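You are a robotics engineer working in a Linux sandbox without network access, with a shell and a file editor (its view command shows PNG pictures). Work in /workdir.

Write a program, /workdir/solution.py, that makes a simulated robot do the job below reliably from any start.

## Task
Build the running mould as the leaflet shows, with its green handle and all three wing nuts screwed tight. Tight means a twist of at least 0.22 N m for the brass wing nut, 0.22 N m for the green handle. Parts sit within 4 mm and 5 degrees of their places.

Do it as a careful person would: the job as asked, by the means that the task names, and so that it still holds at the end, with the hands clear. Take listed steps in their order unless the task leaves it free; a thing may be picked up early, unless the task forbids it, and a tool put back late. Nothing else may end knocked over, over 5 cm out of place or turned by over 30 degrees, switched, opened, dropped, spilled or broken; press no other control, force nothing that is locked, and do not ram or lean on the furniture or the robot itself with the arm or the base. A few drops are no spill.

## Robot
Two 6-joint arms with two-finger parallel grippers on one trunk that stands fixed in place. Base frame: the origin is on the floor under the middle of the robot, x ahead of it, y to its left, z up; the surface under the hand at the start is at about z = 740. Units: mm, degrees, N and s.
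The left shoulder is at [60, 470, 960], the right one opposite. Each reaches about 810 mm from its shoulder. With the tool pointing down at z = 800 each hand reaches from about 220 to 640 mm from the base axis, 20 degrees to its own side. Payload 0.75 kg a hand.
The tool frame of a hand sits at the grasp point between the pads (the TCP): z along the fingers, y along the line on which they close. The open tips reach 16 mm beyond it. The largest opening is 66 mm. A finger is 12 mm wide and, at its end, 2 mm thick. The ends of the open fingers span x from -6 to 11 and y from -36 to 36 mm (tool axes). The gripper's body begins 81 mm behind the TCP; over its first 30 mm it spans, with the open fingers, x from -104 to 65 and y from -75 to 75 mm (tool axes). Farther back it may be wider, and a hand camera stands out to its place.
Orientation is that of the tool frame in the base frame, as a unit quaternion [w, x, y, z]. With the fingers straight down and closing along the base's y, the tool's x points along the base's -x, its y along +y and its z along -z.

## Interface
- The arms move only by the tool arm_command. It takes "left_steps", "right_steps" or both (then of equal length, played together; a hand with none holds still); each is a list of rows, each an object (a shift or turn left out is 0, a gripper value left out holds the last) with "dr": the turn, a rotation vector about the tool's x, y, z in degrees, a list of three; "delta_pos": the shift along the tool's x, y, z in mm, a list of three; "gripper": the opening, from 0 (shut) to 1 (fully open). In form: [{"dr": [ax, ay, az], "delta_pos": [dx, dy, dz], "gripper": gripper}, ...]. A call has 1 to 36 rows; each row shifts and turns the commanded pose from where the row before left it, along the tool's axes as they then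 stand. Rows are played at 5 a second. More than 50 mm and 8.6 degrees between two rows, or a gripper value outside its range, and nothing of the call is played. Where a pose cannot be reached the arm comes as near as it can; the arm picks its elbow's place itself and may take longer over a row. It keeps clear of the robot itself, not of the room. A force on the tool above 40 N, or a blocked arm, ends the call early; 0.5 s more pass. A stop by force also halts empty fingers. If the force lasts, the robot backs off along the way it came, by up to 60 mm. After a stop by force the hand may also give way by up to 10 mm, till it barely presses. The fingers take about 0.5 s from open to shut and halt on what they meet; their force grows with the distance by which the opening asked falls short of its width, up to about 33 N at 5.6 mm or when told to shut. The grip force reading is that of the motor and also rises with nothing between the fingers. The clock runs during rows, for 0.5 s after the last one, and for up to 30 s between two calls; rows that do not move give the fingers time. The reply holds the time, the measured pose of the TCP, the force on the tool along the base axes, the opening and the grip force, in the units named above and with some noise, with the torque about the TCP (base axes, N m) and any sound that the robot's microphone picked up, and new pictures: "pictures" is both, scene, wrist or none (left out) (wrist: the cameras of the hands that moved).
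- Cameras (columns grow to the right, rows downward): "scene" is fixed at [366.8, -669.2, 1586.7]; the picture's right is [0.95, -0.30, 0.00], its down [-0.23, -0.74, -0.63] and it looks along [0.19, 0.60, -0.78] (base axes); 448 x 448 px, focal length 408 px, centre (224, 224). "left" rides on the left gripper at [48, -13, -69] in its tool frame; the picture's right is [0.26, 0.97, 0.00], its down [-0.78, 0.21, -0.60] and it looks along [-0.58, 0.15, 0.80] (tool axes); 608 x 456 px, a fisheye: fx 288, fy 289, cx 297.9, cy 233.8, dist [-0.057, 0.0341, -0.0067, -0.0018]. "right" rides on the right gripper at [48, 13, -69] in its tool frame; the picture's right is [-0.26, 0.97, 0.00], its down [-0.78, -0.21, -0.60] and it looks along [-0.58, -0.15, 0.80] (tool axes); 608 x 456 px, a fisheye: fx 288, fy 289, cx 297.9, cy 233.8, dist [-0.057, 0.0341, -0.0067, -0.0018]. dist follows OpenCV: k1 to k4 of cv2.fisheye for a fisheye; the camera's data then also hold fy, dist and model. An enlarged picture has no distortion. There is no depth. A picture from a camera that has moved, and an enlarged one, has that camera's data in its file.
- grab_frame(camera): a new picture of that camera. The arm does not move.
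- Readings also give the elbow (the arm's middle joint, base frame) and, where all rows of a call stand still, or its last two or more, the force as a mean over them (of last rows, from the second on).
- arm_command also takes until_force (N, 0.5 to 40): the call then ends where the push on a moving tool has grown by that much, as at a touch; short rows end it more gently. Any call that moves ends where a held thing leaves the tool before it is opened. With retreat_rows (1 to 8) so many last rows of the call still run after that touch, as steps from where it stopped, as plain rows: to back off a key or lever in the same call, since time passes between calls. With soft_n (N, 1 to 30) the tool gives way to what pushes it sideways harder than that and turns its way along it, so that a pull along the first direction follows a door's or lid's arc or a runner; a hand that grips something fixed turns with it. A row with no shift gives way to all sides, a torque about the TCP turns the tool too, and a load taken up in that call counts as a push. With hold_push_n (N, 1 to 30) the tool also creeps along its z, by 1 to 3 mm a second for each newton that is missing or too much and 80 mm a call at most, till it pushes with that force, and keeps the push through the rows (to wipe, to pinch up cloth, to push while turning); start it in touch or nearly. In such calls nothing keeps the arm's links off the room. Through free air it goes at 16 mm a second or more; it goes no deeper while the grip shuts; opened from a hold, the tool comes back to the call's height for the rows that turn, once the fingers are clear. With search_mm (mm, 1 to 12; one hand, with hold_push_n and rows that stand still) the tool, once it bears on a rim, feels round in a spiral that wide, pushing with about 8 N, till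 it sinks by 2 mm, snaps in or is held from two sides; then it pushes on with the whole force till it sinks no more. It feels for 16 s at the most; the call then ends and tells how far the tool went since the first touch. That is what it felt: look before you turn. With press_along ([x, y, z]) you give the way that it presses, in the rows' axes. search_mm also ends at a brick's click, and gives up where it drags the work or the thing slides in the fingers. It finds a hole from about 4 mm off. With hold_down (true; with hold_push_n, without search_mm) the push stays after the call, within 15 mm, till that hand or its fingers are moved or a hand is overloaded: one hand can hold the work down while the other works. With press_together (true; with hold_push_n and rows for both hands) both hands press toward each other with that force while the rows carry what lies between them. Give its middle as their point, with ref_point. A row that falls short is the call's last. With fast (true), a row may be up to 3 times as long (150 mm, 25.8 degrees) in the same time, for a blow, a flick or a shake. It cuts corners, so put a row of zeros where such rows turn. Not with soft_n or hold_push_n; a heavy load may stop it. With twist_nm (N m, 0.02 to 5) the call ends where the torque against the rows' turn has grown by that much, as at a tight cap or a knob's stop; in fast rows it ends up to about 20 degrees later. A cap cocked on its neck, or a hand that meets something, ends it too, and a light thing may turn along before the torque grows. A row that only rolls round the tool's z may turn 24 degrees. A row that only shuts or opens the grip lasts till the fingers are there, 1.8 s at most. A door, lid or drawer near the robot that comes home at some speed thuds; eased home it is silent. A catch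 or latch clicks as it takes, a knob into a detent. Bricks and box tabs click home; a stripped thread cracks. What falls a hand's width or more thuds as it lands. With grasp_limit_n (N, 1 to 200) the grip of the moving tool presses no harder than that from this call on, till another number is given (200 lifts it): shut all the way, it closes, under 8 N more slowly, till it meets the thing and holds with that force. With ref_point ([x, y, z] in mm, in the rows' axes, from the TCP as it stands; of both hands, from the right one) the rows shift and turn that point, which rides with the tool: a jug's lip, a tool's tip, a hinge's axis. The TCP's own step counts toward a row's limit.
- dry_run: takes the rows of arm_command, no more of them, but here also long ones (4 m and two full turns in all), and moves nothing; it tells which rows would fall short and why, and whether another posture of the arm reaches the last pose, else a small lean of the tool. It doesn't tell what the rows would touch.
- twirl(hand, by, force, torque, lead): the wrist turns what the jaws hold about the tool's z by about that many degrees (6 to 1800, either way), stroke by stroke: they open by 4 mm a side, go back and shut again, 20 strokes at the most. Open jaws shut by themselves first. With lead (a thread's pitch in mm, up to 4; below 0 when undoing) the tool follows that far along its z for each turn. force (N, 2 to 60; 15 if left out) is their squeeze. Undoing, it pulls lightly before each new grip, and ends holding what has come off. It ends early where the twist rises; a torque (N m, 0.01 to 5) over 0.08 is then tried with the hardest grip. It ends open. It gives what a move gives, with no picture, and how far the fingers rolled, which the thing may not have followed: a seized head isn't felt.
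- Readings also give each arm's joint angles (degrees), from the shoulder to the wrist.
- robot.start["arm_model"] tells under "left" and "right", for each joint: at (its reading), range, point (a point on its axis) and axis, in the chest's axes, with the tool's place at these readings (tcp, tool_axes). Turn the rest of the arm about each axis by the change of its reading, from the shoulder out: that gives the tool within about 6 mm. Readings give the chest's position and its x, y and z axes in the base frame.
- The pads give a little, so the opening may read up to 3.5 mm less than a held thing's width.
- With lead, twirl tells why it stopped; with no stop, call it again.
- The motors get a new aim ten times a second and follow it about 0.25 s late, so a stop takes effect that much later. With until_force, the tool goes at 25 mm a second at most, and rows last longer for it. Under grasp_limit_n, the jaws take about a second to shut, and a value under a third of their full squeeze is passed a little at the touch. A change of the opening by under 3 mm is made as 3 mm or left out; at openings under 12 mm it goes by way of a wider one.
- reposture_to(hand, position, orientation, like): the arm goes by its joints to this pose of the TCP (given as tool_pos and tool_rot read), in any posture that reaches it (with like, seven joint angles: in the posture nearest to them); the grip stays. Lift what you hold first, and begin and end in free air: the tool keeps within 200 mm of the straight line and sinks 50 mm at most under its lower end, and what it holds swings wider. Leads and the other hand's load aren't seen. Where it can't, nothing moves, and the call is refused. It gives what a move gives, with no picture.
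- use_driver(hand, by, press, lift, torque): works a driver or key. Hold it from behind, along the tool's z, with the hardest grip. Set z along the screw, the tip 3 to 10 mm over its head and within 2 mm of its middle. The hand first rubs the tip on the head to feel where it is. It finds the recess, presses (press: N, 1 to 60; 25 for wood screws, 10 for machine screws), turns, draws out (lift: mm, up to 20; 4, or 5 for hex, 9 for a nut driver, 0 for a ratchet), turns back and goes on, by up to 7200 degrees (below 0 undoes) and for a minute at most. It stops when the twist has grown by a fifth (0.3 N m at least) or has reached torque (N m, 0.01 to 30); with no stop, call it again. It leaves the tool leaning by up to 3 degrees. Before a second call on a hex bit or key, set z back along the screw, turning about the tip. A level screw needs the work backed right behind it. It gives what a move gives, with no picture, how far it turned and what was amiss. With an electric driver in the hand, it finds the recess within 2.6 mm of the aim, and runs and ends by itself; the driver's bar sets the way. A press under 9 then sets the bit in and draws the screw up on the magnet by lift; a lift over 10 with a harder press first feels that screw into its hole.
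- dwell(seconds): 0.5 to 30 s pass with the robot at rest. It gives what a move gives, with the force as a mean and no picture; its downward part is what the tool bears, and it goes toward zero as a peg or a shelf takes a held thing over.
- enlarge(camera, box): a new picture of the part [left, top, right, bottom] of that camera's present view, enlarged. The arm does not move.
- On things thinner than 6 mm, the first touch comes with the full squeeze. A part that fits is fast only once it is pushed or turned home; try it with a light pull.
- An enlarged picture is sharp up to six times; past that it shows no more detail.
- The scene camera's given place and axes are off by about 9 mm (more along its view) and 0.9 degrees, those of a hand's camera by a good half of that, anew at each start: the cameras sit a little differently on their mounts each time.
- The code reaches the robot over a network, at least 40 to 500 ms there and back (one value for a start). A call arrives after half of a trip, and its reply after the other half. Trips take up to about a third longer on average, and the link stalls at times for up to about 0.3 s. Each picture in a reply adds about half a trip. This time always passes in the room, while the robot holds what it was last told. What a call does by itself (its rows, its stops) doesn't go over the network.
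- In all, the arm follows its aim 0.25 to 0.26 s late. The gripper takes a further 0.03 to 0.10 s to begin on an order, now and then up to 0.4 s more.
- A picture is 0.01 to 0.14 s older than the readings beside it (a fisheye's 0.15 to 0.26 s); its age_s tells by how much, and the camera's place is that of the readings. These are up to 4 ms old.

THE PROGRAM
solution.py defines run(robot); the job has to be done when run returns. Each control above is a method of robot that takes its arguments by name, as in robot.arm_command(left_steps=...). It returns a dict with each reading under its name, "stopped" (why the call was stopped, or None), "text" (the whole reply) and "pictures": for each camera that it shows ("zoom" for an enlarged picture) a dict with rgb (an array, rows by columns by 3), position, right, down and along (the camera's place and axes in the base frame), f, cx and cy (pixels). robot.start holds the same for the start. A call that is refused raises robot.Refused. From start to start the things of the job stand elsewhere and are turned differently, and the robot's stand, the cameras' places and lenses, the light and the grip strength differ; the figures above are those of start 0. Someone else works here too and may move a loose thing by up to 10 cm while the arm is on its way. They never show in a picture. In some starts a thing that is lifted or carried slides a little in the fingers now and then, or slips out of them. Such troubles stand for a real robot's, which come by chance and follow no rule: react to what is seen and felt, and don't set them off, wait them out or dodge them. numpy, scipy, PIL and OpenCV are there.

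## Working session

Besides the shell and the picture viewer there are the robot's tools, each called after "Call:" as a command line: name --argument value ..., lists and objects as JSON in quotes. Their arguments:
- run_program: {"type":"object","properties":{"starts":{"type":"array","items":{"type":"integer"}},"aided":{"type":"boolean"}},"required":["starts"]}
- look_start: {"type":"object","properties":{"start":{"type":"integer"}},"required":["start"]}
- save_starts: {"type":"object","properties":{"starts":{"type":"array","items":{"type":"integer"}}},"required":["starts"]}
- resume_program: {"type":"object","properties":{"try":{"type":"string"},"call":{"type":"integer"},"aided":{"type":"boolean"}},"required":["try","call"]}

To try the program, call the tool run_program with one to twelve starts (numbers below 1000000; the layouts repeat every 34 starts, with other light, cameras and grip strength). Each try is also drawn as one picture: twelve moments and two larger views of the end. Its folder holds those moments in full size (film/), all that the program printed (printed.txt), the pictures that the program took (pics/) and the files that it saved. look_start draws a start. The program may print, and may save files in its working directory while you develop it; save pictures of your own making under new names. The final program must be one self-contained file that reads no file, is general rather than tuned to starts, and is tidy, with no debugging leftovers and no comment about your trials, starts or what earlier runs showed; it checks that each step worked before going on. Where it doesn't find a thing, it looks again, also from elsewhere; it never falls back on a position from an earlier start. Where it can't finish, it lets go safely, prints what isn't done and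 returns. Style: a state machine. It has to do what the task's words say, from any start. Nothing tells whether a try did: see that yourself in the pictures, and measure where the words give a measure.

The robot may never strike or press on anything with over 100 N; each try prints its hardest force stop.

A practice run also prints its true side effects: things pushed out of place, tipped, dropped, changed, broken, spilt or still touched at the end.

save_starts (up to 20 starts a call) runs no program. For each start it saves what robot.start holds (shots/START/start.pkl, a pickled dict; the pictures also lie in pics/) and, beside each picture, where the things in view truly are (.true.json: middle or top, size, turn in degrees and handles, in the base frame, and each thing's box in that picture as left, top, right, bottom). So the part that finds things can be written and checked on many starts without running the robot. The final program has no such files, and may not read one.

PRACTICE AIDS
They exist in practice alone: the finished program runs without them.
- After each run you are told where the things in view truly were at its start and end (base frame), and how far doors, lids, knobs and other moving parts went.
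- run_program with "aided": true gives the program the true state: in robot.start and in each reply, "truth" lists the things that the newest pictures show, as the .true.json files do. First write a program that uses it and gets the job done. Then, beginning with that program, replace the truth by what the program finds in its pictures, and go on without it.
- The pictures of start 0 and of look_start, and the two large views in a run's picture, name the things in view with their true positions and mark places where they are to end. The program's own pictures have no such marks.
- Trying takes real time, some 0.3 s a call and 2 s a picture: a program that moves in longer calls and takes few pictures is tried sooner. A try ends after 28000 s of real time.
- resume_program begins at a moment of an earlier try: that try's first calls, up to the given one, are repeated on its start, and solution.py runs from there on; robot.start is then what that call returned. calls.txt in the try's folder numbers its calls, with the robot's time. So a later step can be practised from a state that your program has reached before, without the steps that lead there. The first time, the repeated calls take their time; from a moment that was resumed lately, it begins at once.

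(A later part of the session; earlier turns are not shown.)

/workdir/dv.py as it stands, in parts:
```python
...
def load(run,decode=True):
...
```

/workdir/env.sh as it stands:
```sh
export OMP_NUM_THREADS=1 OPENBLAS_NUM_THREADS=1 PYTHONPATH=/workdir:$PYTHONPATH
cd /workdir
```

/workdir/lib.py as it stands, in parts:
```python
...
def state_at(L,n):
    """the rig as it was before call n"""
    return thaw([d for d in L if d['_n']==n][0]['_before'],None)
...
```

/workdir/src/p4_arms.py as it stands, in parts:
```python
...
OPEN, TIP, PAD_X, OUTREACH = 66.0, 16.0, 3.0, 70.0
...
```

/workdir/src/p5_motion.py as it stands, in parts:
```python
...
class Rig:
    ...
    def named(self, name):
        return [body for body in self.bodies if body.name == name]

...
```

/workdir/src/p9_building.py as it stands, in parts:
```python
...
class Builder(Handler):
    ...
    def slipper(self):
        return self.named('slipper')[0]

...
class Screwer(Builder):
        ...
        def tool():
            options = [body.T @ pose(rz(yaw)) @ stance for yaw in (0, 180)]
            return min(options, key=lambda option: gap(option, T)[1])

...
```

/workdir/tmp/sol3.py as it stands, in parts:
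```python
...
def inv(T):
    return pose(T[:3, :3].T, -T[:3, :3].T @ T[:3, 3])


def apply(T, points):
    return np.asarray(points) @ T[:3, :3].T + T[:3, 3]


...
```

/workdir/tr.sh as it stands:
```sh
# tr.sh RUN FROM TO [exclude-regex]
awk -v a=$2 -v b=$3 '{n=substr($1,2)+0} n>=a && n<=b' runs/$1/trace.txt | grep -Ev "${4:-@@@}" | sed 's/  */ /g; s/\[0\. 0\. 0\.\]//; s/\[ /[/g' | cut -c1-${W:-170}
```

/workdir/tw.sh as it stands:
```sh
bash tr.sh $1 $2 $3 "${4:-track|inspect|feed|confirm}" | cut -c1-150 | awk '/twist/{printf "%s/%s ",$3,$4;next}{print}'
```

```bash
. /workdir/env.sh; cd /workdir; cat > t_h.py <<'E'
"""python t_h.py RUN a b holder : holder and mould during twisting"""
from lib import *
L=dv.load(sys.argv[1],False); h=sys.argv[4]; w='left' if h=='right' else 'right'
for n in range(int(sys.argv[2]),int(sys.argv[3])+1):
    d=L[n]
    if d['_name']!='arm_command': continue
    print(n,[k[0] for k in d['_kw'] if 'steps' in k][0],np.array(d[h+'_tool_pos']),d[h+'_force'],'Mz',d[w+'_wrist_torque'][2],'Fz',d[w+'_force'][2],[(t['centre'],t['yaw'],t.get('tilt')) for t in d.get('truth') or [] if 'slipper' in t['name']][:1])
E
timeout 100 python - <<'E'
from lib import *
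for run,n in(('046_start25',575),('046_start21',691)):
    L=dv.load(run,False); r=state_at(L,n)
    for a in r.arms: print(run,a.name,a.push,apply(inv(r.slipper.T)@a.tool(),[PAD_X,0,TIP]),(inv(r.slipper.T)@a.tool())[:3,2],a.q)
E
timeout 100 python t_h.py 046_start25 566 600 left | sed 's/  */ /g'; grep -h pressing runs/04[56]_*/trace.txt | wc -l
```

```text
046_start25 left 0.0 [ -1.55   9.39 142.65] [ 0.  0. -1.] [ 56.97  46.89  46.57   4.01  84.44 -25.71]
046_start25 right 16.0 [118.18  12.78  89.01] [-0.79  0.19 -0.59] [25.3  54.31 61.81 56.98 80.81 76.73]
046_start21 left 16.0 [-118.2   -11.41   77.22] [ 0.82  0.19 -0.54] [ 38.82  36.89 104.09  84.88  47.89  31.51]
046_start21 right 0.0 [  2.96   4.67 140.79] [-0.01  0.   -1.  ] [56.14 26.51 83.94 -0.09 69.22 18.32]
566 r [356.1 -14.7 898.5] [-0.8, 1.0, -0.6] Mz 0.0 Fz 0.0 [([355.0, -14.0, 791.0], -41.0, 0)]
567 l [355.8 -11.6 904. ] [-5.2, 7.7, -1.2] Mz 0.0 Fz -0.7 [([355.0, -14.0, 791.0], -41.0, 0)]
568 r [355.9 -11.7 904.4] [-5.0, 6.9, -1.6] Mz -0.01 Fz -0.2 [([355.0, -14.0, 791.0], -41.0, 0)]
569 r [356.9 -12.7 904.3] [1.1, -1.9, 0.6] Mz -0.04 Fz 0.2 [([355.0, -14.0, 791.0], -41.0, 0)]
570 r [357. -12.6 904.3] [1.0, -1.8, 1.3] Mz -0.09 Fz -0.4 [([355.0, -14.0, 791.0], -41.0, 0)]
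571 r [357.1 -12.5 904.3] [1.3, -0.6, -0.7] Mz -0.08 Fz 0.3 [([355.0, -14.0, 791.0], -41.0, 0)]
572 r [357.2 -12.5 904.3] [0.6, -1.4, 0.8] Mz 0.06 Fz 7.6 [([355.0, -14.0, 791.0], -41.0, 0)]
573 l [357.2 -12.5 904.3] [0.1, -0.1, -0.1] Mz 0.02 Fz 7.7 [([355.0, -14.0, 791.0], -41.0, 0)]
575 l [357.4 -12.8 856.9] [1.4, -4.0, -0.3] Mz 0.05 Fz 8.0 [([355.0, -14.0, 791.0], -41.0, 0)]
576 l [357.4 -12.8 856.9] [2.5, -3.9, -0.4] Mz 0.02 Fz 7.3 [([355.0, -14.0, 791.0], -41.0, 0)]
578 l [357.2 -13. 856.9] [0.9, -3.3, -0.5] Mz 0.05 Fz 8.0 [([355.0, -14.0, 791.0], -41.0, 0)]
579 l [357. -13.1 856.7] [0.0, 1.3, 5.6] Mz 0.02 Fz 6.3 [([355.0, -14.0, 791.0], -41.0, 0)]
580 l [356.9 -12.6 855.9] [-0.7, -0.2, 7.4] Mz 0.04 Fz 7.2 [([355.0, -14.0, 791.0], -41.0, 0)]
581 l [356.9 -12.6 855.6] [-0.7, 0.2, 6.2] Mz 0.04 Fz 7.1 [([355.0, -14.0, 791.0], -41.0, 0)]
582 l [356.9 -12.5 855.4] [-2.3, 2.2, 5.3] Mz 0.05 Fz 6.5 [([355.0, -14.0, 791.0], -41.0, 0)]
583 l [357.1 -12.2 855.5] [-2.6, 2.0, 4.6] Mz 0.02 Fz 6.7 [([355.0, -14.0, 791.0], -41.0, 0)]
584 l [357.2 -11.6 855.3] [-4.4, 6.6, 4.8] Mz 0.02 Fz 7.5 [([355.0, -14.0, 791.0], -41.0, 0)]
585 l [357.2 -12.1 854.8] [2.0, -5.3, 9.1] Mz 0.05 Fz 7.2 [([355.0, -14.0, 791.0], -41.0, 0)]
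586 l [357.4 -12.6 854.4] [3.4, -5.8, 6.4] Mz 0.0 Fz 6.9 [([355.0, -14.0, 791.0], -41.0, 0)]
587 l [357.4 -11.5 854. ] [-5.0, 6.2, 3.7] Mz 0.0 Fz 7.9 [([355.0, -14.0, 791.0], -41.0, 0)]
588 l [357.9 -11.5 853.8] [1.8, -3.3, 7.6] Mz 0.03 Fz 6.6 [([355.0, -14.0, 791.0], -41.0, 0)]
589 l [357.9 -11.4 853.7] [-2.0, 2.2, 5.3] Mz 0.04 Fz 7.5 [([355.0, -14.0, 791.0], -41.0, 0)]
590 l [358.5 -11.1 853.6] [-0.8, 1.2, 6.1] Mz 0.02 Fz 7.6 [([355.0, -14.0, 791.0], -41.0, 0)]
591 l [359.4 -10.9 853.6] [-0.8, 1.5, 4.6] Mz 0.01 Fz 6.9 [([355.0, -14.0, 791.0], -41.0, 0)]
592 l [360.7 -10.4 853.6] [1.5, -1.1, 6.1] Mz 0.03 Fz 7.7 [([355.0, -14.0, 791.0], -41.0, 0)]
593 l [361.7 -9.7 853.6] [1.3, -1.4, 5.5] Mz 0.02 Fz 8.2 [([355.0, -14.0, 791.0], -41.0, 0)]
594 l [363. -9.5 853.6] [2.0, -0.2, 3.2] Mz 0.0 Fz 7.3 [([355.0, -14.0, 791.0], -41.0, 0)]
595 l [365.2 -9.4 853.7] [6.4, -7.1, 7.5] Mz -0.01 Fz 7.2 [([354.0, -13.0, 791.0], -41.0, 0)]
596 l [365.9 -8.6 853.5] [-0.8, 5.7, 0.5] Mz 0.0 Fz 7.2 [([352.0, -11.0, 791.0], -42.0, 0)]
597 l [366.1 -8.9 853.6] [2.8, -1.5, 3.5] Mz 0.02 Fz 2.5 [([350.0, -9.0, 791.0], -43.0, 0)]
598 l [361.6 -8.8 851.4] [-3.4, 5.0, -0.5] Mz 0.01 Fz 0.6 [([335.0, -2.0, 791.0], -47.0, 0)]
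599 r [361.7 -8.9 851.5] [-1.1, 3.3, -0.5] Mz 0.04 Fz 1.6 [([335.0, -2.0, 791.0], -47.0, 0)]
600 l [362.4 -9.5 851.5] [0.9, -2.3, -0.3] Mz -0.01 Fz 0.9 [([335.0, -2.0, 791.0], -47.0, 0)]
47
```

```bash
. /workdir/env.sh; cd /workdir; for r in 045_start1 045_start4 045_start14 045_start16 046_start14 046_start9 046_start7 046_start28 046_start25 046_start21; do a=$(grep -m1 '== HANDLE' runs/$r/trace.txt | sed 's/\[\([0-9]*\)\].*/\1/'); b=$(grep -m1 '== LOW_BRACE' runs/$r/trace.txt | sed 's/\[\([0-9]*\)\].*/\1/'); echo "-- $r"; W=900 bash tw.sh $r $a ${b:-1100} 'inspect|feed|confirm|taker|track' | grep -A1 -E '^[0-9.-]+/' | grep -v '^--' | sed -E 's/([0-9]+)\.[0-9]+\/0?/\1/g' | cut -c1-330; done
```

```text
-- 045_start1
9.12 19.07 29.12 39.12 49.12 59.07 69.12 79.12 89.10 99.10 109.13 119.13 129.10 139.11 [814] stroke 148.32 139.62 0.11 34.30
[819] sight handle 0.77 height -6.72 yaw 136.22 [-0.18 0.05 0.04 -3.28]
9.05 19.10 29.11 39.09 49.06 59.11 69.09 79.12 89.11 99.11 109.10 119.12 129.10 139.07 [838] stroke 148.61 139.39 0.07 34.10
[843] sight handle 0.80 height -7.14 yaw -4.69 [-0.18 0.15 0.03 -1.52]
9.13 19.14 29.10 39.09 49.08 59.12 69.11 79.10 89.11 99.20 108.50 112.61 117.63 119.75 [859] stroke 151.91 119.88 0.75 34.30
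[863] sight handle 0.83 height -7.35 yaw -124.88 [-0.19 0.22 -0.15 -0.32]
-- 045_start4
9.11 19.07 29.07 39.09 49.10 59.07 69.08 79.10 89.13 99.09 109.11 119.13 129.08 139.06 [621] stroke 163.33 139.60 0.06 34.20
[626] sight handle 0.81 height -6.74 yaw -93.22 [0.13 -0.31 0.05 -0.94]
9.09 19.12 29.11 39.11 49.11 59.10 69.08 79.09 89.11 99.08 109.16 119.21 129.44 132.53 [643] stroke 157.51 132.58 0.53 34.20
[648] sight handle 0.80 height -7.34 yaw 132.89 [0.06 -0.27 -0.01 -1.31]
8.52 12.63 16.67 [653] stroke 157.90 16.45 0.67 34.60
[657] sight handle 0.80 height -6.99 yaw 117.71 [0.01 -0.3 0.2 1.27]
-- 045_start14
9.12 19.12 29.03 39.09 49.11 59.08 69.10 79.11 89.09 99.11 109.08 119.10 129.12 139.11 [636] stroke -22.19 139.82 0.11 34.20
[641] sight handle 0.83 height -6.51 yaw 121.87 [-0.05 0.03 0.1 2.42]
9.13 19.11 29.13 39.11 49.12 59.10 69.11 79.11 89.09 99.10 109.18 119.12 129.14 139.31 [658] stroke -17.49 139.09 0.31 34.20
[663] sight handle 0.84 height -6.68 yaw -16.09 [0.04 0.1 0.21 1.12]
8.52 12.45 16.55 20.47 24.64 28.62 33.53 36.51 40.51 44.48 48.56 52.61 56.77 [679] stroke -18.57 56.51 0.77 34.30
[683] sight handle 0.84 height -6.98 yaw -74.66 [0.3 0.04 0.14 -2.06]
-- 045_start16
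9.09 19.07 29.06 39.12 49.10 60.08 69.10 79.11 89.13 99.09 109.07 119.07 129.08 139.10 [483] stroke 162.32 139.90 0.10 34.00
[488] sight handle 0.79 height -6.78 yaw 6.49 [0.12 -0.32 0.1 0.96]
9.09 19.07 29.11 39.10 49.08 59.09 69.13 79.12 89.14 98.36 102.46 106.48 110.52 114.53 118.55 123.42 127.50 130.59 134.52 [509] stroke 161.01 134.83 0.52 34.00
[513] sight handle 0.82 height -6.99 yaw -129.67 [-0.2 -0.09 0.07 -1.34]
-- 046_start14
9.14 19.10 29.13 39.13 49.11 59.08 69.11 79.07 89.08 99.09 109.08 119.09 129.12 139.08 [959] stroke -11.10 139.78 0.08 34.30
[964] sight handle 0.81 height -6.71 yaw 39.96 [0.05 0.15 0.02 0.33]
9.13 19.14 29.13 39.16 49.15 59.24 69.44 72.59 77.46 80.61 84.70 [979] stroke -16.58 84.70 0.70 34.30
[983] sight handle 0.83 height -6.89 yaw -44.54 [0.42 0. 0.05 0.2 ]
-- 046_start9
9.12 19.17 29.15 39.14 49.18 59.12 69.13 79.10 89.11 99.11 109.09 119.11 129.07 139.14 [591] stroke 156.60 139.56 0.14 33.90
[596] sight handle 0.81 height -6.68 yaw 99.13 [-0. -0.1 -0.03 -3.02]
9.11 19.10 29.14 39.12 49.15 59.14 69.16 79.13 89.14 99.11 109.12 119.08 129.14 139.10 [615] stroke 153.12 139.69 0.10 34.10
[620] sight handle 0.84 height -7.29 yaw -40.41 [0.04 -0.15 -0.04 0.15]
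9.14 19.12 29.17 39.18 49.22 58.38 63.43 67.51 71.52 74.60 78.66 [633] stroke 156.04 78.70 0.66 34.30
[637] sight handle 0.81 height -7.40 yaw -120.08 [-0.14 -0.16 0.04 -0.97]
-- 046_start7
9.09 19.08 29.07 39.08 49.07 59.10 69.11 79.13 89.14 99.17 109.12 119.08 129.12 139.15 [632] stroke 10.73 139.54 0.15 34.30
[637] sight handle 0.83 height -6.27 yaw 90.90 [-0.19 -0.18 0.14 2.28]
9.16 19.13 29.18 39.36 42.47 46.58 50.66 [647] stroke 12.69 50.52 0.66 34.30
[651] sight handle 0.85 height -6.54 yaw 39.58 [-0.22 -0.01 -0.12 -0.8 ]
-- 046_start28
9.09 19.09 29.14 39.12 49.12 59.09 69.08 79.12 89.13 99.12 109.16 119.11 129.13 139.11 [873] stroke -154.56 139.58 0.11 34.40
[878] sight handle 0.83 height -6.68 yaw 109.99 [0.26 -0.14 0.05 2.97]
9.17 19.10 29.15 39.09 49.14 59.38 63.45 66.60 70.54 74.73 [891] stroke -154.19 74.02 0.73 34.00
[895] sight handle 0.81 height -6.88 yaw 36.33 [0.29 -0.21 0.09 0.36]
-- 046_start25
9.11 19.14 29.13 39.10 49.10 59.08 69.09 79.12 89.11 99.10 109.10 119.12 129.15 139.09 [512] stroke -27.09 139.52 0.09 34.20
[517] sight handle 0.77 height -6.95 yaw 42.56 [-0.05 0.22 0.03 0.44]
9.13 19.11 29.11 39.13 49.16 59.13 69.10 79.22 88.39 93.37 97.30 100.32 105.41 108.38 113.35 116.36 120.38 125.32 128.34 132.34 [539] stroke -25.27 132.80 0.34 34.60
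[544] sight handle 0.78 height -7.13 yaw -91.26 [-0.02 0.36 0.19 -1.02]
9.31 13.41 16.44 21.37 25.25 34.47 39.42 [557] stroke -26.39 39.11 0.42 33.80
[561] sight handle 0.84 height -7.17 yaw -131.64 [0.15 0.48 0.08 -1.27]
9.32 13.37 17.37 20.37 25.31 28.27 39.32 43.37 47.31 50.40 54.44 58.29 63.35 67.36 71.26 81.18 91.09 101.05 111-0.02 120.08 130.11 140.11 [602] stroke -26.70 140.86 0.11 0.00
[606] wider 0.10 0.09 [0.17 2.7 -0. ]
-- 046_start21
9.06 19.08 30.04 39.11 49.11 59.10 69.05 79.06 89.12 100.05 109.09 119.04 129.08 139.03 [536] stroke 23.70 139.61 0.03 34.30
[541] sight handle 0.79 height -6.48 yaw -162.06 [-0.28 0.06 0.06 1.92]
9.12 19.02 29.04 39.06 49.06 59.11 69.05 79.05 89.10 99.08 109.08 120.07 129.11 139.11 [558] stroke 22.11 139.92 0.11 34.30
[563] sight handle 0.78 height -7.13 yaw 55.65 [-0.19 -0.03 -0.06 -2.37]
9.12 19.12 28.41 33.44 36.43 40.39 44.37 48.39 52.41 56.41 61.33 65.36 68.40 73.45 77.39 81.32 84.40 88.42 92.43 96.36 [587] stroke 25.89 96.96 0.36 34.30
[591] sight handle 0.84 height -6.98 yaw -41.72 [0.11 0.2 0.14 -0.4 ]
9.31 13.32 17.42 21.39 25.29 28.35 33.36 36.38 40.43 45.36 49.33 53.43 57.45 61.42 65.34 68.39 73.34 77.43 [630] stroke -154.50 77.13 0.43 34.30
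[634] sight handle 0.85 height -7.14 yaw -117.56 [0.35 -0.01 0.32 0.24]
9.37 12.34 17.38 21.37 25.41 29.35 32.33 37.32 40.47 45.41 49.42 53.40 57.44 60.42 64.43 68.40 73.36 77.38 [672] stroke -150.67 77.06 0.38 34.30
[676] sight handle 0.85 height -7.29 yaw 165.74 [0.35 0.02 0.3 1.17]
8.44 13.31 16.37 21.36 25.39 29.42 32.32 36.36 40.43 44.47 48.38 53.34 56.35 61.44 64.45 69.31 73.36 77.17 87.08 97.09 106-0.01 116.07 126.10 136.07 [722] stroke 16.22 136.11 0.07 0.00
[726] == RECOVER cpu 228 wall 1880
9.35 13.37 17.40 21.36 25.38 29.42 33.37 37.35 40.36 45.46 48.46 53.38 57.39 61.41 65.42 68.42 72.39 77.38 [874] stroke -153.18 77.23 0.38 34.30
[878] sight handle 0.82 height -7.28 yaw -42.16 [0.35 0.07 0.3 1.9 ]
9.37 12.43 17.40 20.36 25.34 29.44 33.37 36.37 41.34 45.39 48.42 53.40 57.35 61.36 64.42 69.43 73.27 83.17 93.05 103.08 113.04 123.09 133.09 [922] stroke 14.98 133.15 0.09 0.00
[926] == RECOVER cpu 242 wall 2255
9.34 13.28 17.39 20.46 25.31 28.36 33.36 36.41 41.37 45.35 49.35 52.44 57.41 61.27 71.15 81.11 91.01 101.06 111.07 121.08 131.10 141.07 [1077] stroke 27.74 141.49 0.07 0.00
[1081] == GIVE_UP cpu 253 wall 2545
```

```bash
. /workdir/env.sh; cd /workdir; timeout 200 python - <<'E'
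from lib import *
for run,n in(('046_start25',535),('046_start25',550),('046_start21',580),('046_start9',630),('046_start7',645),('045_start16',505),('045_start14',672)):
    L=dv.load(run,False); d=L[n]; h=[k for k in d['_kw'] if 'steps' in k][0][:-6]; r=state_at(L,n); a=[a for a in r.arms if a.name==h][0]
    hd=r.named('handle')[0]
    print(run,h,d[h+'_grip_force'],d[h+'_width'],d[h+'_force'],d[h+'_wrist_torque'],apply(inv(hd.T)@a.tool(),[PAD_X,0,TIP]))
E
grep -n "twist\b" src/p4_arms.py; sed -n '/def aim_for/,/def row/p' src/p4_arms.py | head -60
```

```text
046_start25 left 20.4 34.6 [-3.8, 4.1, 3.7] [-0.08, -0.02, 0.36] [ 2.54 -0.53 21.15]
046_start25 left 19.8 33.8 [-3.3, 4.5, 6.3] [0.05, -0.08, 0.05] [-0.58 -1.87 27.86]
046_start21 right 24.9 34.3 [-0.2, -1.5, 5.3] [-0.06, -0.06, 0.4] [-1.4  -1.06 22.32]
046_start9 left 33.4 34.2 [-1.7, 1.4, 5.9] [-0.04, -0.06, 0.51] [ 3.04 -0.65 24.13]
046_start7 right 33.0 34.3 [-0.8, -2.2, 7.7] [0.34, -0.06, 0.47] [-0.81 -0.47 24.69]
045_start16 left 33.1 34.0 [0.8, -2.1, 5.8] [-0.1, 0.08, 0.55] [-0.94 -2.17 22.34]
045_start14 left 33.4 34.2 [-1.9, 1.6, 6.2] [-0.1, 0.09, 0.62] [ 2.98 -1.69 24.28]
37:        self.width, self.twist = reply[self.name + '_width'], reply[self.name + '_wrist_torque'][2]
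206:        twist = (c[2, 2] + c[0, 0] - c[2, 0] - c[0, 2]) / 4
207:        bend = -np.array([[c[2, 1] + c[0, 1] - 2 * c[1, 1], twist], [twist, c[1, 2] + c[1, 0] - 2 * c[1, 1]]])
    def aim_for(self, q, way=0):
        """The aim that brings the soft joints to a posture against weight and friction, each moving this way."""
        axes, points, T = self.chain(q)
        weights = [(0.81, points[2], 2), (1.09, points[3], 3), (0.95, apply(T, [-27, 0, -80]), 6),
                   (-self.push / 9.81, apply(T, TIP * Z), 6)]
        if self.load:
            weights.append((MASSES[self.load.name], apply(T @ self.hold, self.load.shape.centre), 6))
        sag = SOFTNESS * sum(mass * (np.cross(place - points, 9.81e-3 * Z) * axes).sum(1) * (np.arange(6) < joints)
                             for mass, place, joints in weights)
        return q + sag + way * (FRICTION + LOAD_FRICTION * np.abs(sag))

    def told(self, aim):
        self.aim, self.sent = aim, self.chain(aim)[2]

    def row(self, aim):
```

```bash
. /workdir/env.sh; cd /workdir; W=150 bash tr.sh 046_start9 985 1050 'feed' | cut -c1-150; echo; W=150 bash tr.sh 046_start9 1320 1340 'feed' | cut -c1-150; echo; W=150 bash tr.sh 046_start28 1225 1460 'feed|inspect' | cut -c1-150
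```

```text
[985] confirm nut 0.77 [1.15 -0.35 -0.11 0.45 0.1 0.03]
[988] confirm nut 0.78 [-0.13 0.09 -0.08 0.18 0.32 0.3 ]
[991] confirm nut 0.75 [-0.1 -0.1 -0.01 -0.14 0.2 0.03]
[998] inspect nut 0.85 [-0.07 -0.07 -0.22 0.15 0.03 0.05] 39.00 
[1001] inspect nut 0.82 [0.02 -0.04 0.02 0.14 0.06 0.1 ] 39.00 
[1001] track 0.79 310 [0.13 -0.06 -0.04 -0. ] stock yaw 0.48
[1004] inspect nut 0.85 [-0.02 0.03 -0.01 -0.05 -0.1 0. ] 39.00 
[1010] confirm nut 0.77 [-0.04 -0.76 -0.25 0.36 0.3 0.07]
[1013] confirm nut 0.76 [0.03 0.13 -0.23 0.25 -0.21 -0.06]
[1017] confirm nut 0.75 [-0.18 0.06 0.04 -0.11 0.3 0.22]
[1023] inspect nut 0.85 [0.05 -0.04 -0.46 0.32 0.09 0.08] 39.00 
[1026] inspect nut 0.84 [0. -0.02 0.02 0.06 0.03 0.05] 39.00 
[1026] track 0.79 336 [-0.16 -0.13 -0.07 -0.06] stock yaw 0.48
[1029] inspect nut 0.85 [0.05 0.01 -0.12 0.01 -0.08 0.05] 39.00 
[1035] confirm nut 0.78 [0.41 -0.57 -0.19 0.5 0.22 0.11]
[1038] confirm nut 0.77 [-0.16 0.02 -0.18 -0.23 0.37 0.01]
[1041] confirm nut 0.77 [-0.01 0.07 0.11 0.3 -0.48 -0.05]
[1047] inspect nut 0.85 [0.43 0.03 -0.03 -0.41 -0.02 0.07] 39.00 
[1047] Lost screw_on:2640>start_thread:2310>present:2282 : the nut does not stay upright in the fingers
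[1047] == RECOVER cpu 194 wall 2203

[1320] confirm nut 0.66 [-0.06 -0.18 -0.16 0.21 -2.37 0.12]
[1326] confirm nut 0.67 [0.11 -0.14 -0.36 -0.05 -0.03 0.04]
[1334] inspect nut 0.67 [-1.33 0.11 1.09 -0.29 0.16 -0.18] 39.50 
[1334] nut rG(394,-18|t1)
[1338] inspect nut 0.59 [-0.24 -2.2 1.18 6.82 1.13 -1.9 ] 39.00 
[1338] track 0.71 505 [-0.91 0.63 -0.04 0.01] stock yaw 0.48
[1338] Setback screw_on:2640>start_thread:2310>present:2278>put:1947>reach:1852>posture:938 : the right arm cannot reach [428. 19. 906.]
[1338] == RECOVER cpu 207 wall 2842

[1231] track 0.80 287 [-0.11 0.21 0.01 -0.03] stock yaw 0.72
[1240] confirm nut 0.75 [0.16 0.15 -0. -0.23 0.35 0.14]
[1243] confirm nut 0.75 [-0.09 -0.01 0.04 0.21 -0.02 -0.08]
[1248] confirm nut 0.72 [0.09 -0.33 0.04 -0.17 0. -0.18]
[1254] Lost screw_on:2640>start_thread:2310>present:2282 : the nut does not stay upright in the fingers
[1254] == RECOVER cpu 307 wall 2847
[1265] confirm nut 0.78 [0.88 0.2 -0.13 -0.84 -0.3 0.29]
[1343] track 0.78 1406 [-0.51 0.89 0.19 -0.43] stock yaw 0.72
[1343] in place? 0.16 [-0.59 0.48 3.13]
[1343] == LOW_NUT cpu 310 wall 2995
[1343] nut rS(460,-239|t0) rD(260,80|t0) lD(260,80|t0) lG(353,45|t0)
[1347] confirm nut 0.77 [0.72 -0.15 -0.25 -1.14 -0.86 0.15]
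[1350] confirm nut 0.74 [-0.43 -0.45 -0.5 0.15 0.56 -0.33]
[1355] nut rD(260,80|t0) lD(260,80|t0) lG(353,45|t0)
[1361] Setback screw_on:2640>bring:2032>put:1950>line:945>posture:938 : the right arm cannot reach [260. 81. 762.]
[1361] == RECOVER cpu 313 wall 3038
[1371] confirm nut 0.64 [0.07 0.53 -0.11 0.95 -0.03 -0.53]
[1440] == LOW_NUT cpu 316 wall 3157
[1440] nut rS(460,-240|t2) rD(260,80|t0) lD(260,80|t0) lG(353,45|t0)
[1444] confirm nut 0.65 [0.12 0.26 -0.14 -0.56 -0.55 0.91]
[1447] confirm nut 0.62 [0.11 0.15 -0.08 -0.23 -0.29 -0.11]
[1452] nut rD(260,80|t0) lD(260,80|t0) lG(353,45|t0)
[1455] Setback screw_on:2640>bring:2032>put:1949>place:1855>line:945>posture:938 : the right arm cannot reach [260. 81. 769.]
[1455] == GIVE_UP cpu 319 wall 3182
```

```bash
. /workdir/env.sh; cd /workdir; W=170 bash tr.sh 046_start7 1180 1400 'feed|track|sight|stroke|twist' | cut -c1-170
```

```text
[1180] confirm nut 0.64 [-0. -0.12 -0.22 0.19 -0.14 0.13]
[1188] inspect nut 0.61 [-1.51 -0.54 0.4 0.58 -2.25 -0.07] 8.50 
[1188] nut rD(495,-272|t2) rD(495,-272|t45) rD(500,-280|t45) rD(500,-280|t0) rG(491,-96|t0)
[1191] inspect nut 0.78 [-0.06 -0.1 -0.15 0.5 -0.88 0.49] 8.50 
[1198] confirm nut 0.76 [0.93 1.51 -1.04 -8.89 13.37 1.02]
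[1198] nut rS(496,-270|t16) rD(495,-272|t0) rD(495,-272|t45) rD(500,-280|t45) rD(500,-280|t0) rG(491,-96|t0)
[1202] confirm nut 0.74 [-0. -0.13 -0.14 -0.05 -0.58 -0.19]
[1205] confirm nut 0.68 [0.24 0.16 -0.37 -0.06 -0.8 -0.03]
[1210] inspect nut 0.63 [-1.2 -0.57 0.22 0.64 -1.98 0.07] 8.50 
[1210] nut rD(495,-272|t2) rD(495,-272|t45) rD(500,-280|t45) rD(500,-280|t0) rG(491,-96|t0)
[1213] inspect nut 0.78 [-0.25 -0.12 0.28 0.15 -0.44 0.32] 8.50 
[1221] confirm nut 0.74 [-1.48 0.26 -1.02 -9.03 13.32 0.98]
[1221] nut rS(494,-271|t16) rD(495,-272|t0) rD(495,-272|t45) rD(500,-280|t45) rD(500,-280|t0) rG(491,-96|t0)
[1225] confirm nut 0.71 [0.03 -0.03 -0.19 -0.08 -0.53 0.17]
[1231] confirm nut 0.65 [0.13 0.14 -0.41 -0.23 -0.68 -0.28]
[1238] inspect nut 0.63 [-0.44 -0.47 0.49 0.32 -0.8 0.75] 8.50 
[1238] nut rD(495,-272|t1) rD(495,-272|t45) rD(500,-280|t45) rD(500,-280|t0) rG(491,-96|t0)
[1241] inspect nut 0.77 [-0.09 -0.11 0.08 -0.46 -0.34 0.06] 8.50 
[1247] confirm nut 0.72 [0.32 0.82 -1.1 -8.98 13.17 1.5 ]
[1247] nut rS(496,-271|t16) rD(495,-272|t0) rD(495,-272|t45) rD(500,-280|t45) rD(500,-280|t0) rG(491,-96|t0)
[1251] confirm nut 0.72 [0.14 -0.01 -0.11 0.01 -0.48 -0.15]
[1255] confirm nut 0.63 [-0.13 0.13 -0.36 0.22 -0.02 0.18]
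[1263] inspect nut 0.62 [-0.74 -0.46 -0.29 0.28 -0.54 0.87] 8.50 
[1263] nut rD(495,-272|t1) rD(495,-272|t45) rD(500,-280|t45) rD(500,-280|t0) rG(491,-96|t0)
[1266] inspect nut 0.76 [-0.16 -0.13 0.19 -0.16 -0.69 0.18] 8.50 
[1272] confirm nut 0.73 [1.7 0.97 -1.08 -8.75 13.22 1.14]
[1272] nut rS(497,-271|t16) rD(495,-272|t0) rD(495,-272|t45) rD(500,-280|t45) rD(500,-280|t0) rG(491,-96|t0)
[1276] confirm nut 0.67 [0.04 0.01 -0.18 -0.12 -0.47 -0.04]
[1279] confirm nut 0.67 [0.15 -0.17 -0.25 -0.03 -0.65 -0.06]
[1287] inspect nut 0.62 [-0.87 -0.46 0.53 0.22 -0.74 0.6 ] 8.50 
[1287] nut rD(495,-272|t1) rD(495,-272|t45) rD(500,-280|t45) rD(500,-280|t0) rG(491,-96|t0)
[1290] inspect nut 0.75 [-0.11 -0.15 -0.07 0.08 -0.81 0.36] 8.50 
[1299] confirm nut 0.74 [0.97 1.79 -0.98 -8.58 13.33 0.99]
[1299] Setback screw_on:2640>bring:2035 : the nut does not get to its place
[1299] == RECOVER cpu 252 wall 2944
[1368] doubt leaflet 0.51 0.51 [0.1 -0.04 -0.01 0.01 -0.08 -0. ]
[1368] == STOCK_NUT cpu 256 wall 3043
[1368] nut rS(496,-270|t15) rD(495,-272|t0) rD(495,-272|t45) rD(500,-280|t45) rD(500,-280|t0) rG(491,-98|t0)
[1372] confirm nut 0.73 [0.49 0.52 -0.17 -0.43 -0.14 -0.12]
[1378] confirm nut 0.63 [0.12 0.13 -0.15 0.53 0.57 -0.19]
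[1386] inspect nut 0.64 [-1.6 -0.58 0.54 0.65 -3.93 -0.02] 8.50 
[1386] nut rD(495,-272|t4) rD(495,-272|t45) rD(500,-280|t45) rD(500,-280|t0) rG(491,-98|t0)
[1389] inspect nut 0.71 [-0.24 -0.19 0.1 0.41 -1.37 0.55] 8.50 
[1395] confirm nut 0.76 [-0.21 1.14 -0.97 -8.38 13.33 0.8 ]
[1395] nut rS(495,-271|t16) rD(495,-272|t0) rD(495,-272|t45) rD(500,-280|t45) rD(500,-280|t0) rG(491,-98|t0)
[1399] confirm nut 0.75 [-0.12 -0.02 -0.25 -0.74 -0.5 0.2 ]
```

```bash
. /workdir/env.sh; cd /workdir; wc src/*.py
```

```text
    39    146   2297 src/dev0.py
    56    258   3273 src/dev1.py
    30     65   1671 src/e2.py
    11     25    588 src/e3.py
    22     57   1092 src/e4.py
    30     87   2003 src/e5.py
    13     32    634 src/e6.py
     5     20    302 src/e7.py
     9     43    620 src/e8.py
     8     19    329 src/go.py
     6     12    156 src/go1.py
    45    115   2069 src/kin0.py
   113    374   2704 src/p1_geometry.py
   186   1036   8563 src/p2_shapes.py
   204   1192   9650 src/p3_vision.py
   287   2071  15738 src/p4_arms.py
   231   1311  10678 src/p5_motion.py
   200   1518  11592 src/p6_finding.py
   494   3751  28502 src/p7_planning.py
   322   1810  15669 src/p8_handling.py
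   456   2795  23400 src/p9_building.py
   235   1160  11381 src/p9z_job.py
    75    178   4203 src/vis0.py
    67    273   5182 src/x0.py
    15     35    724 src/x1.py
    14     51    808 src/x2.py
    14     70    928 src/x3.py
    20     61   1404 src/x4.py
     9     49    747 src/x5.py
    21     79   1603 src/x6.py
    10     46    826 src/x7.py
    15     52    876 src/x8.py
    29     82   1678 src/x9.py
  3291  18873 171890 total
```

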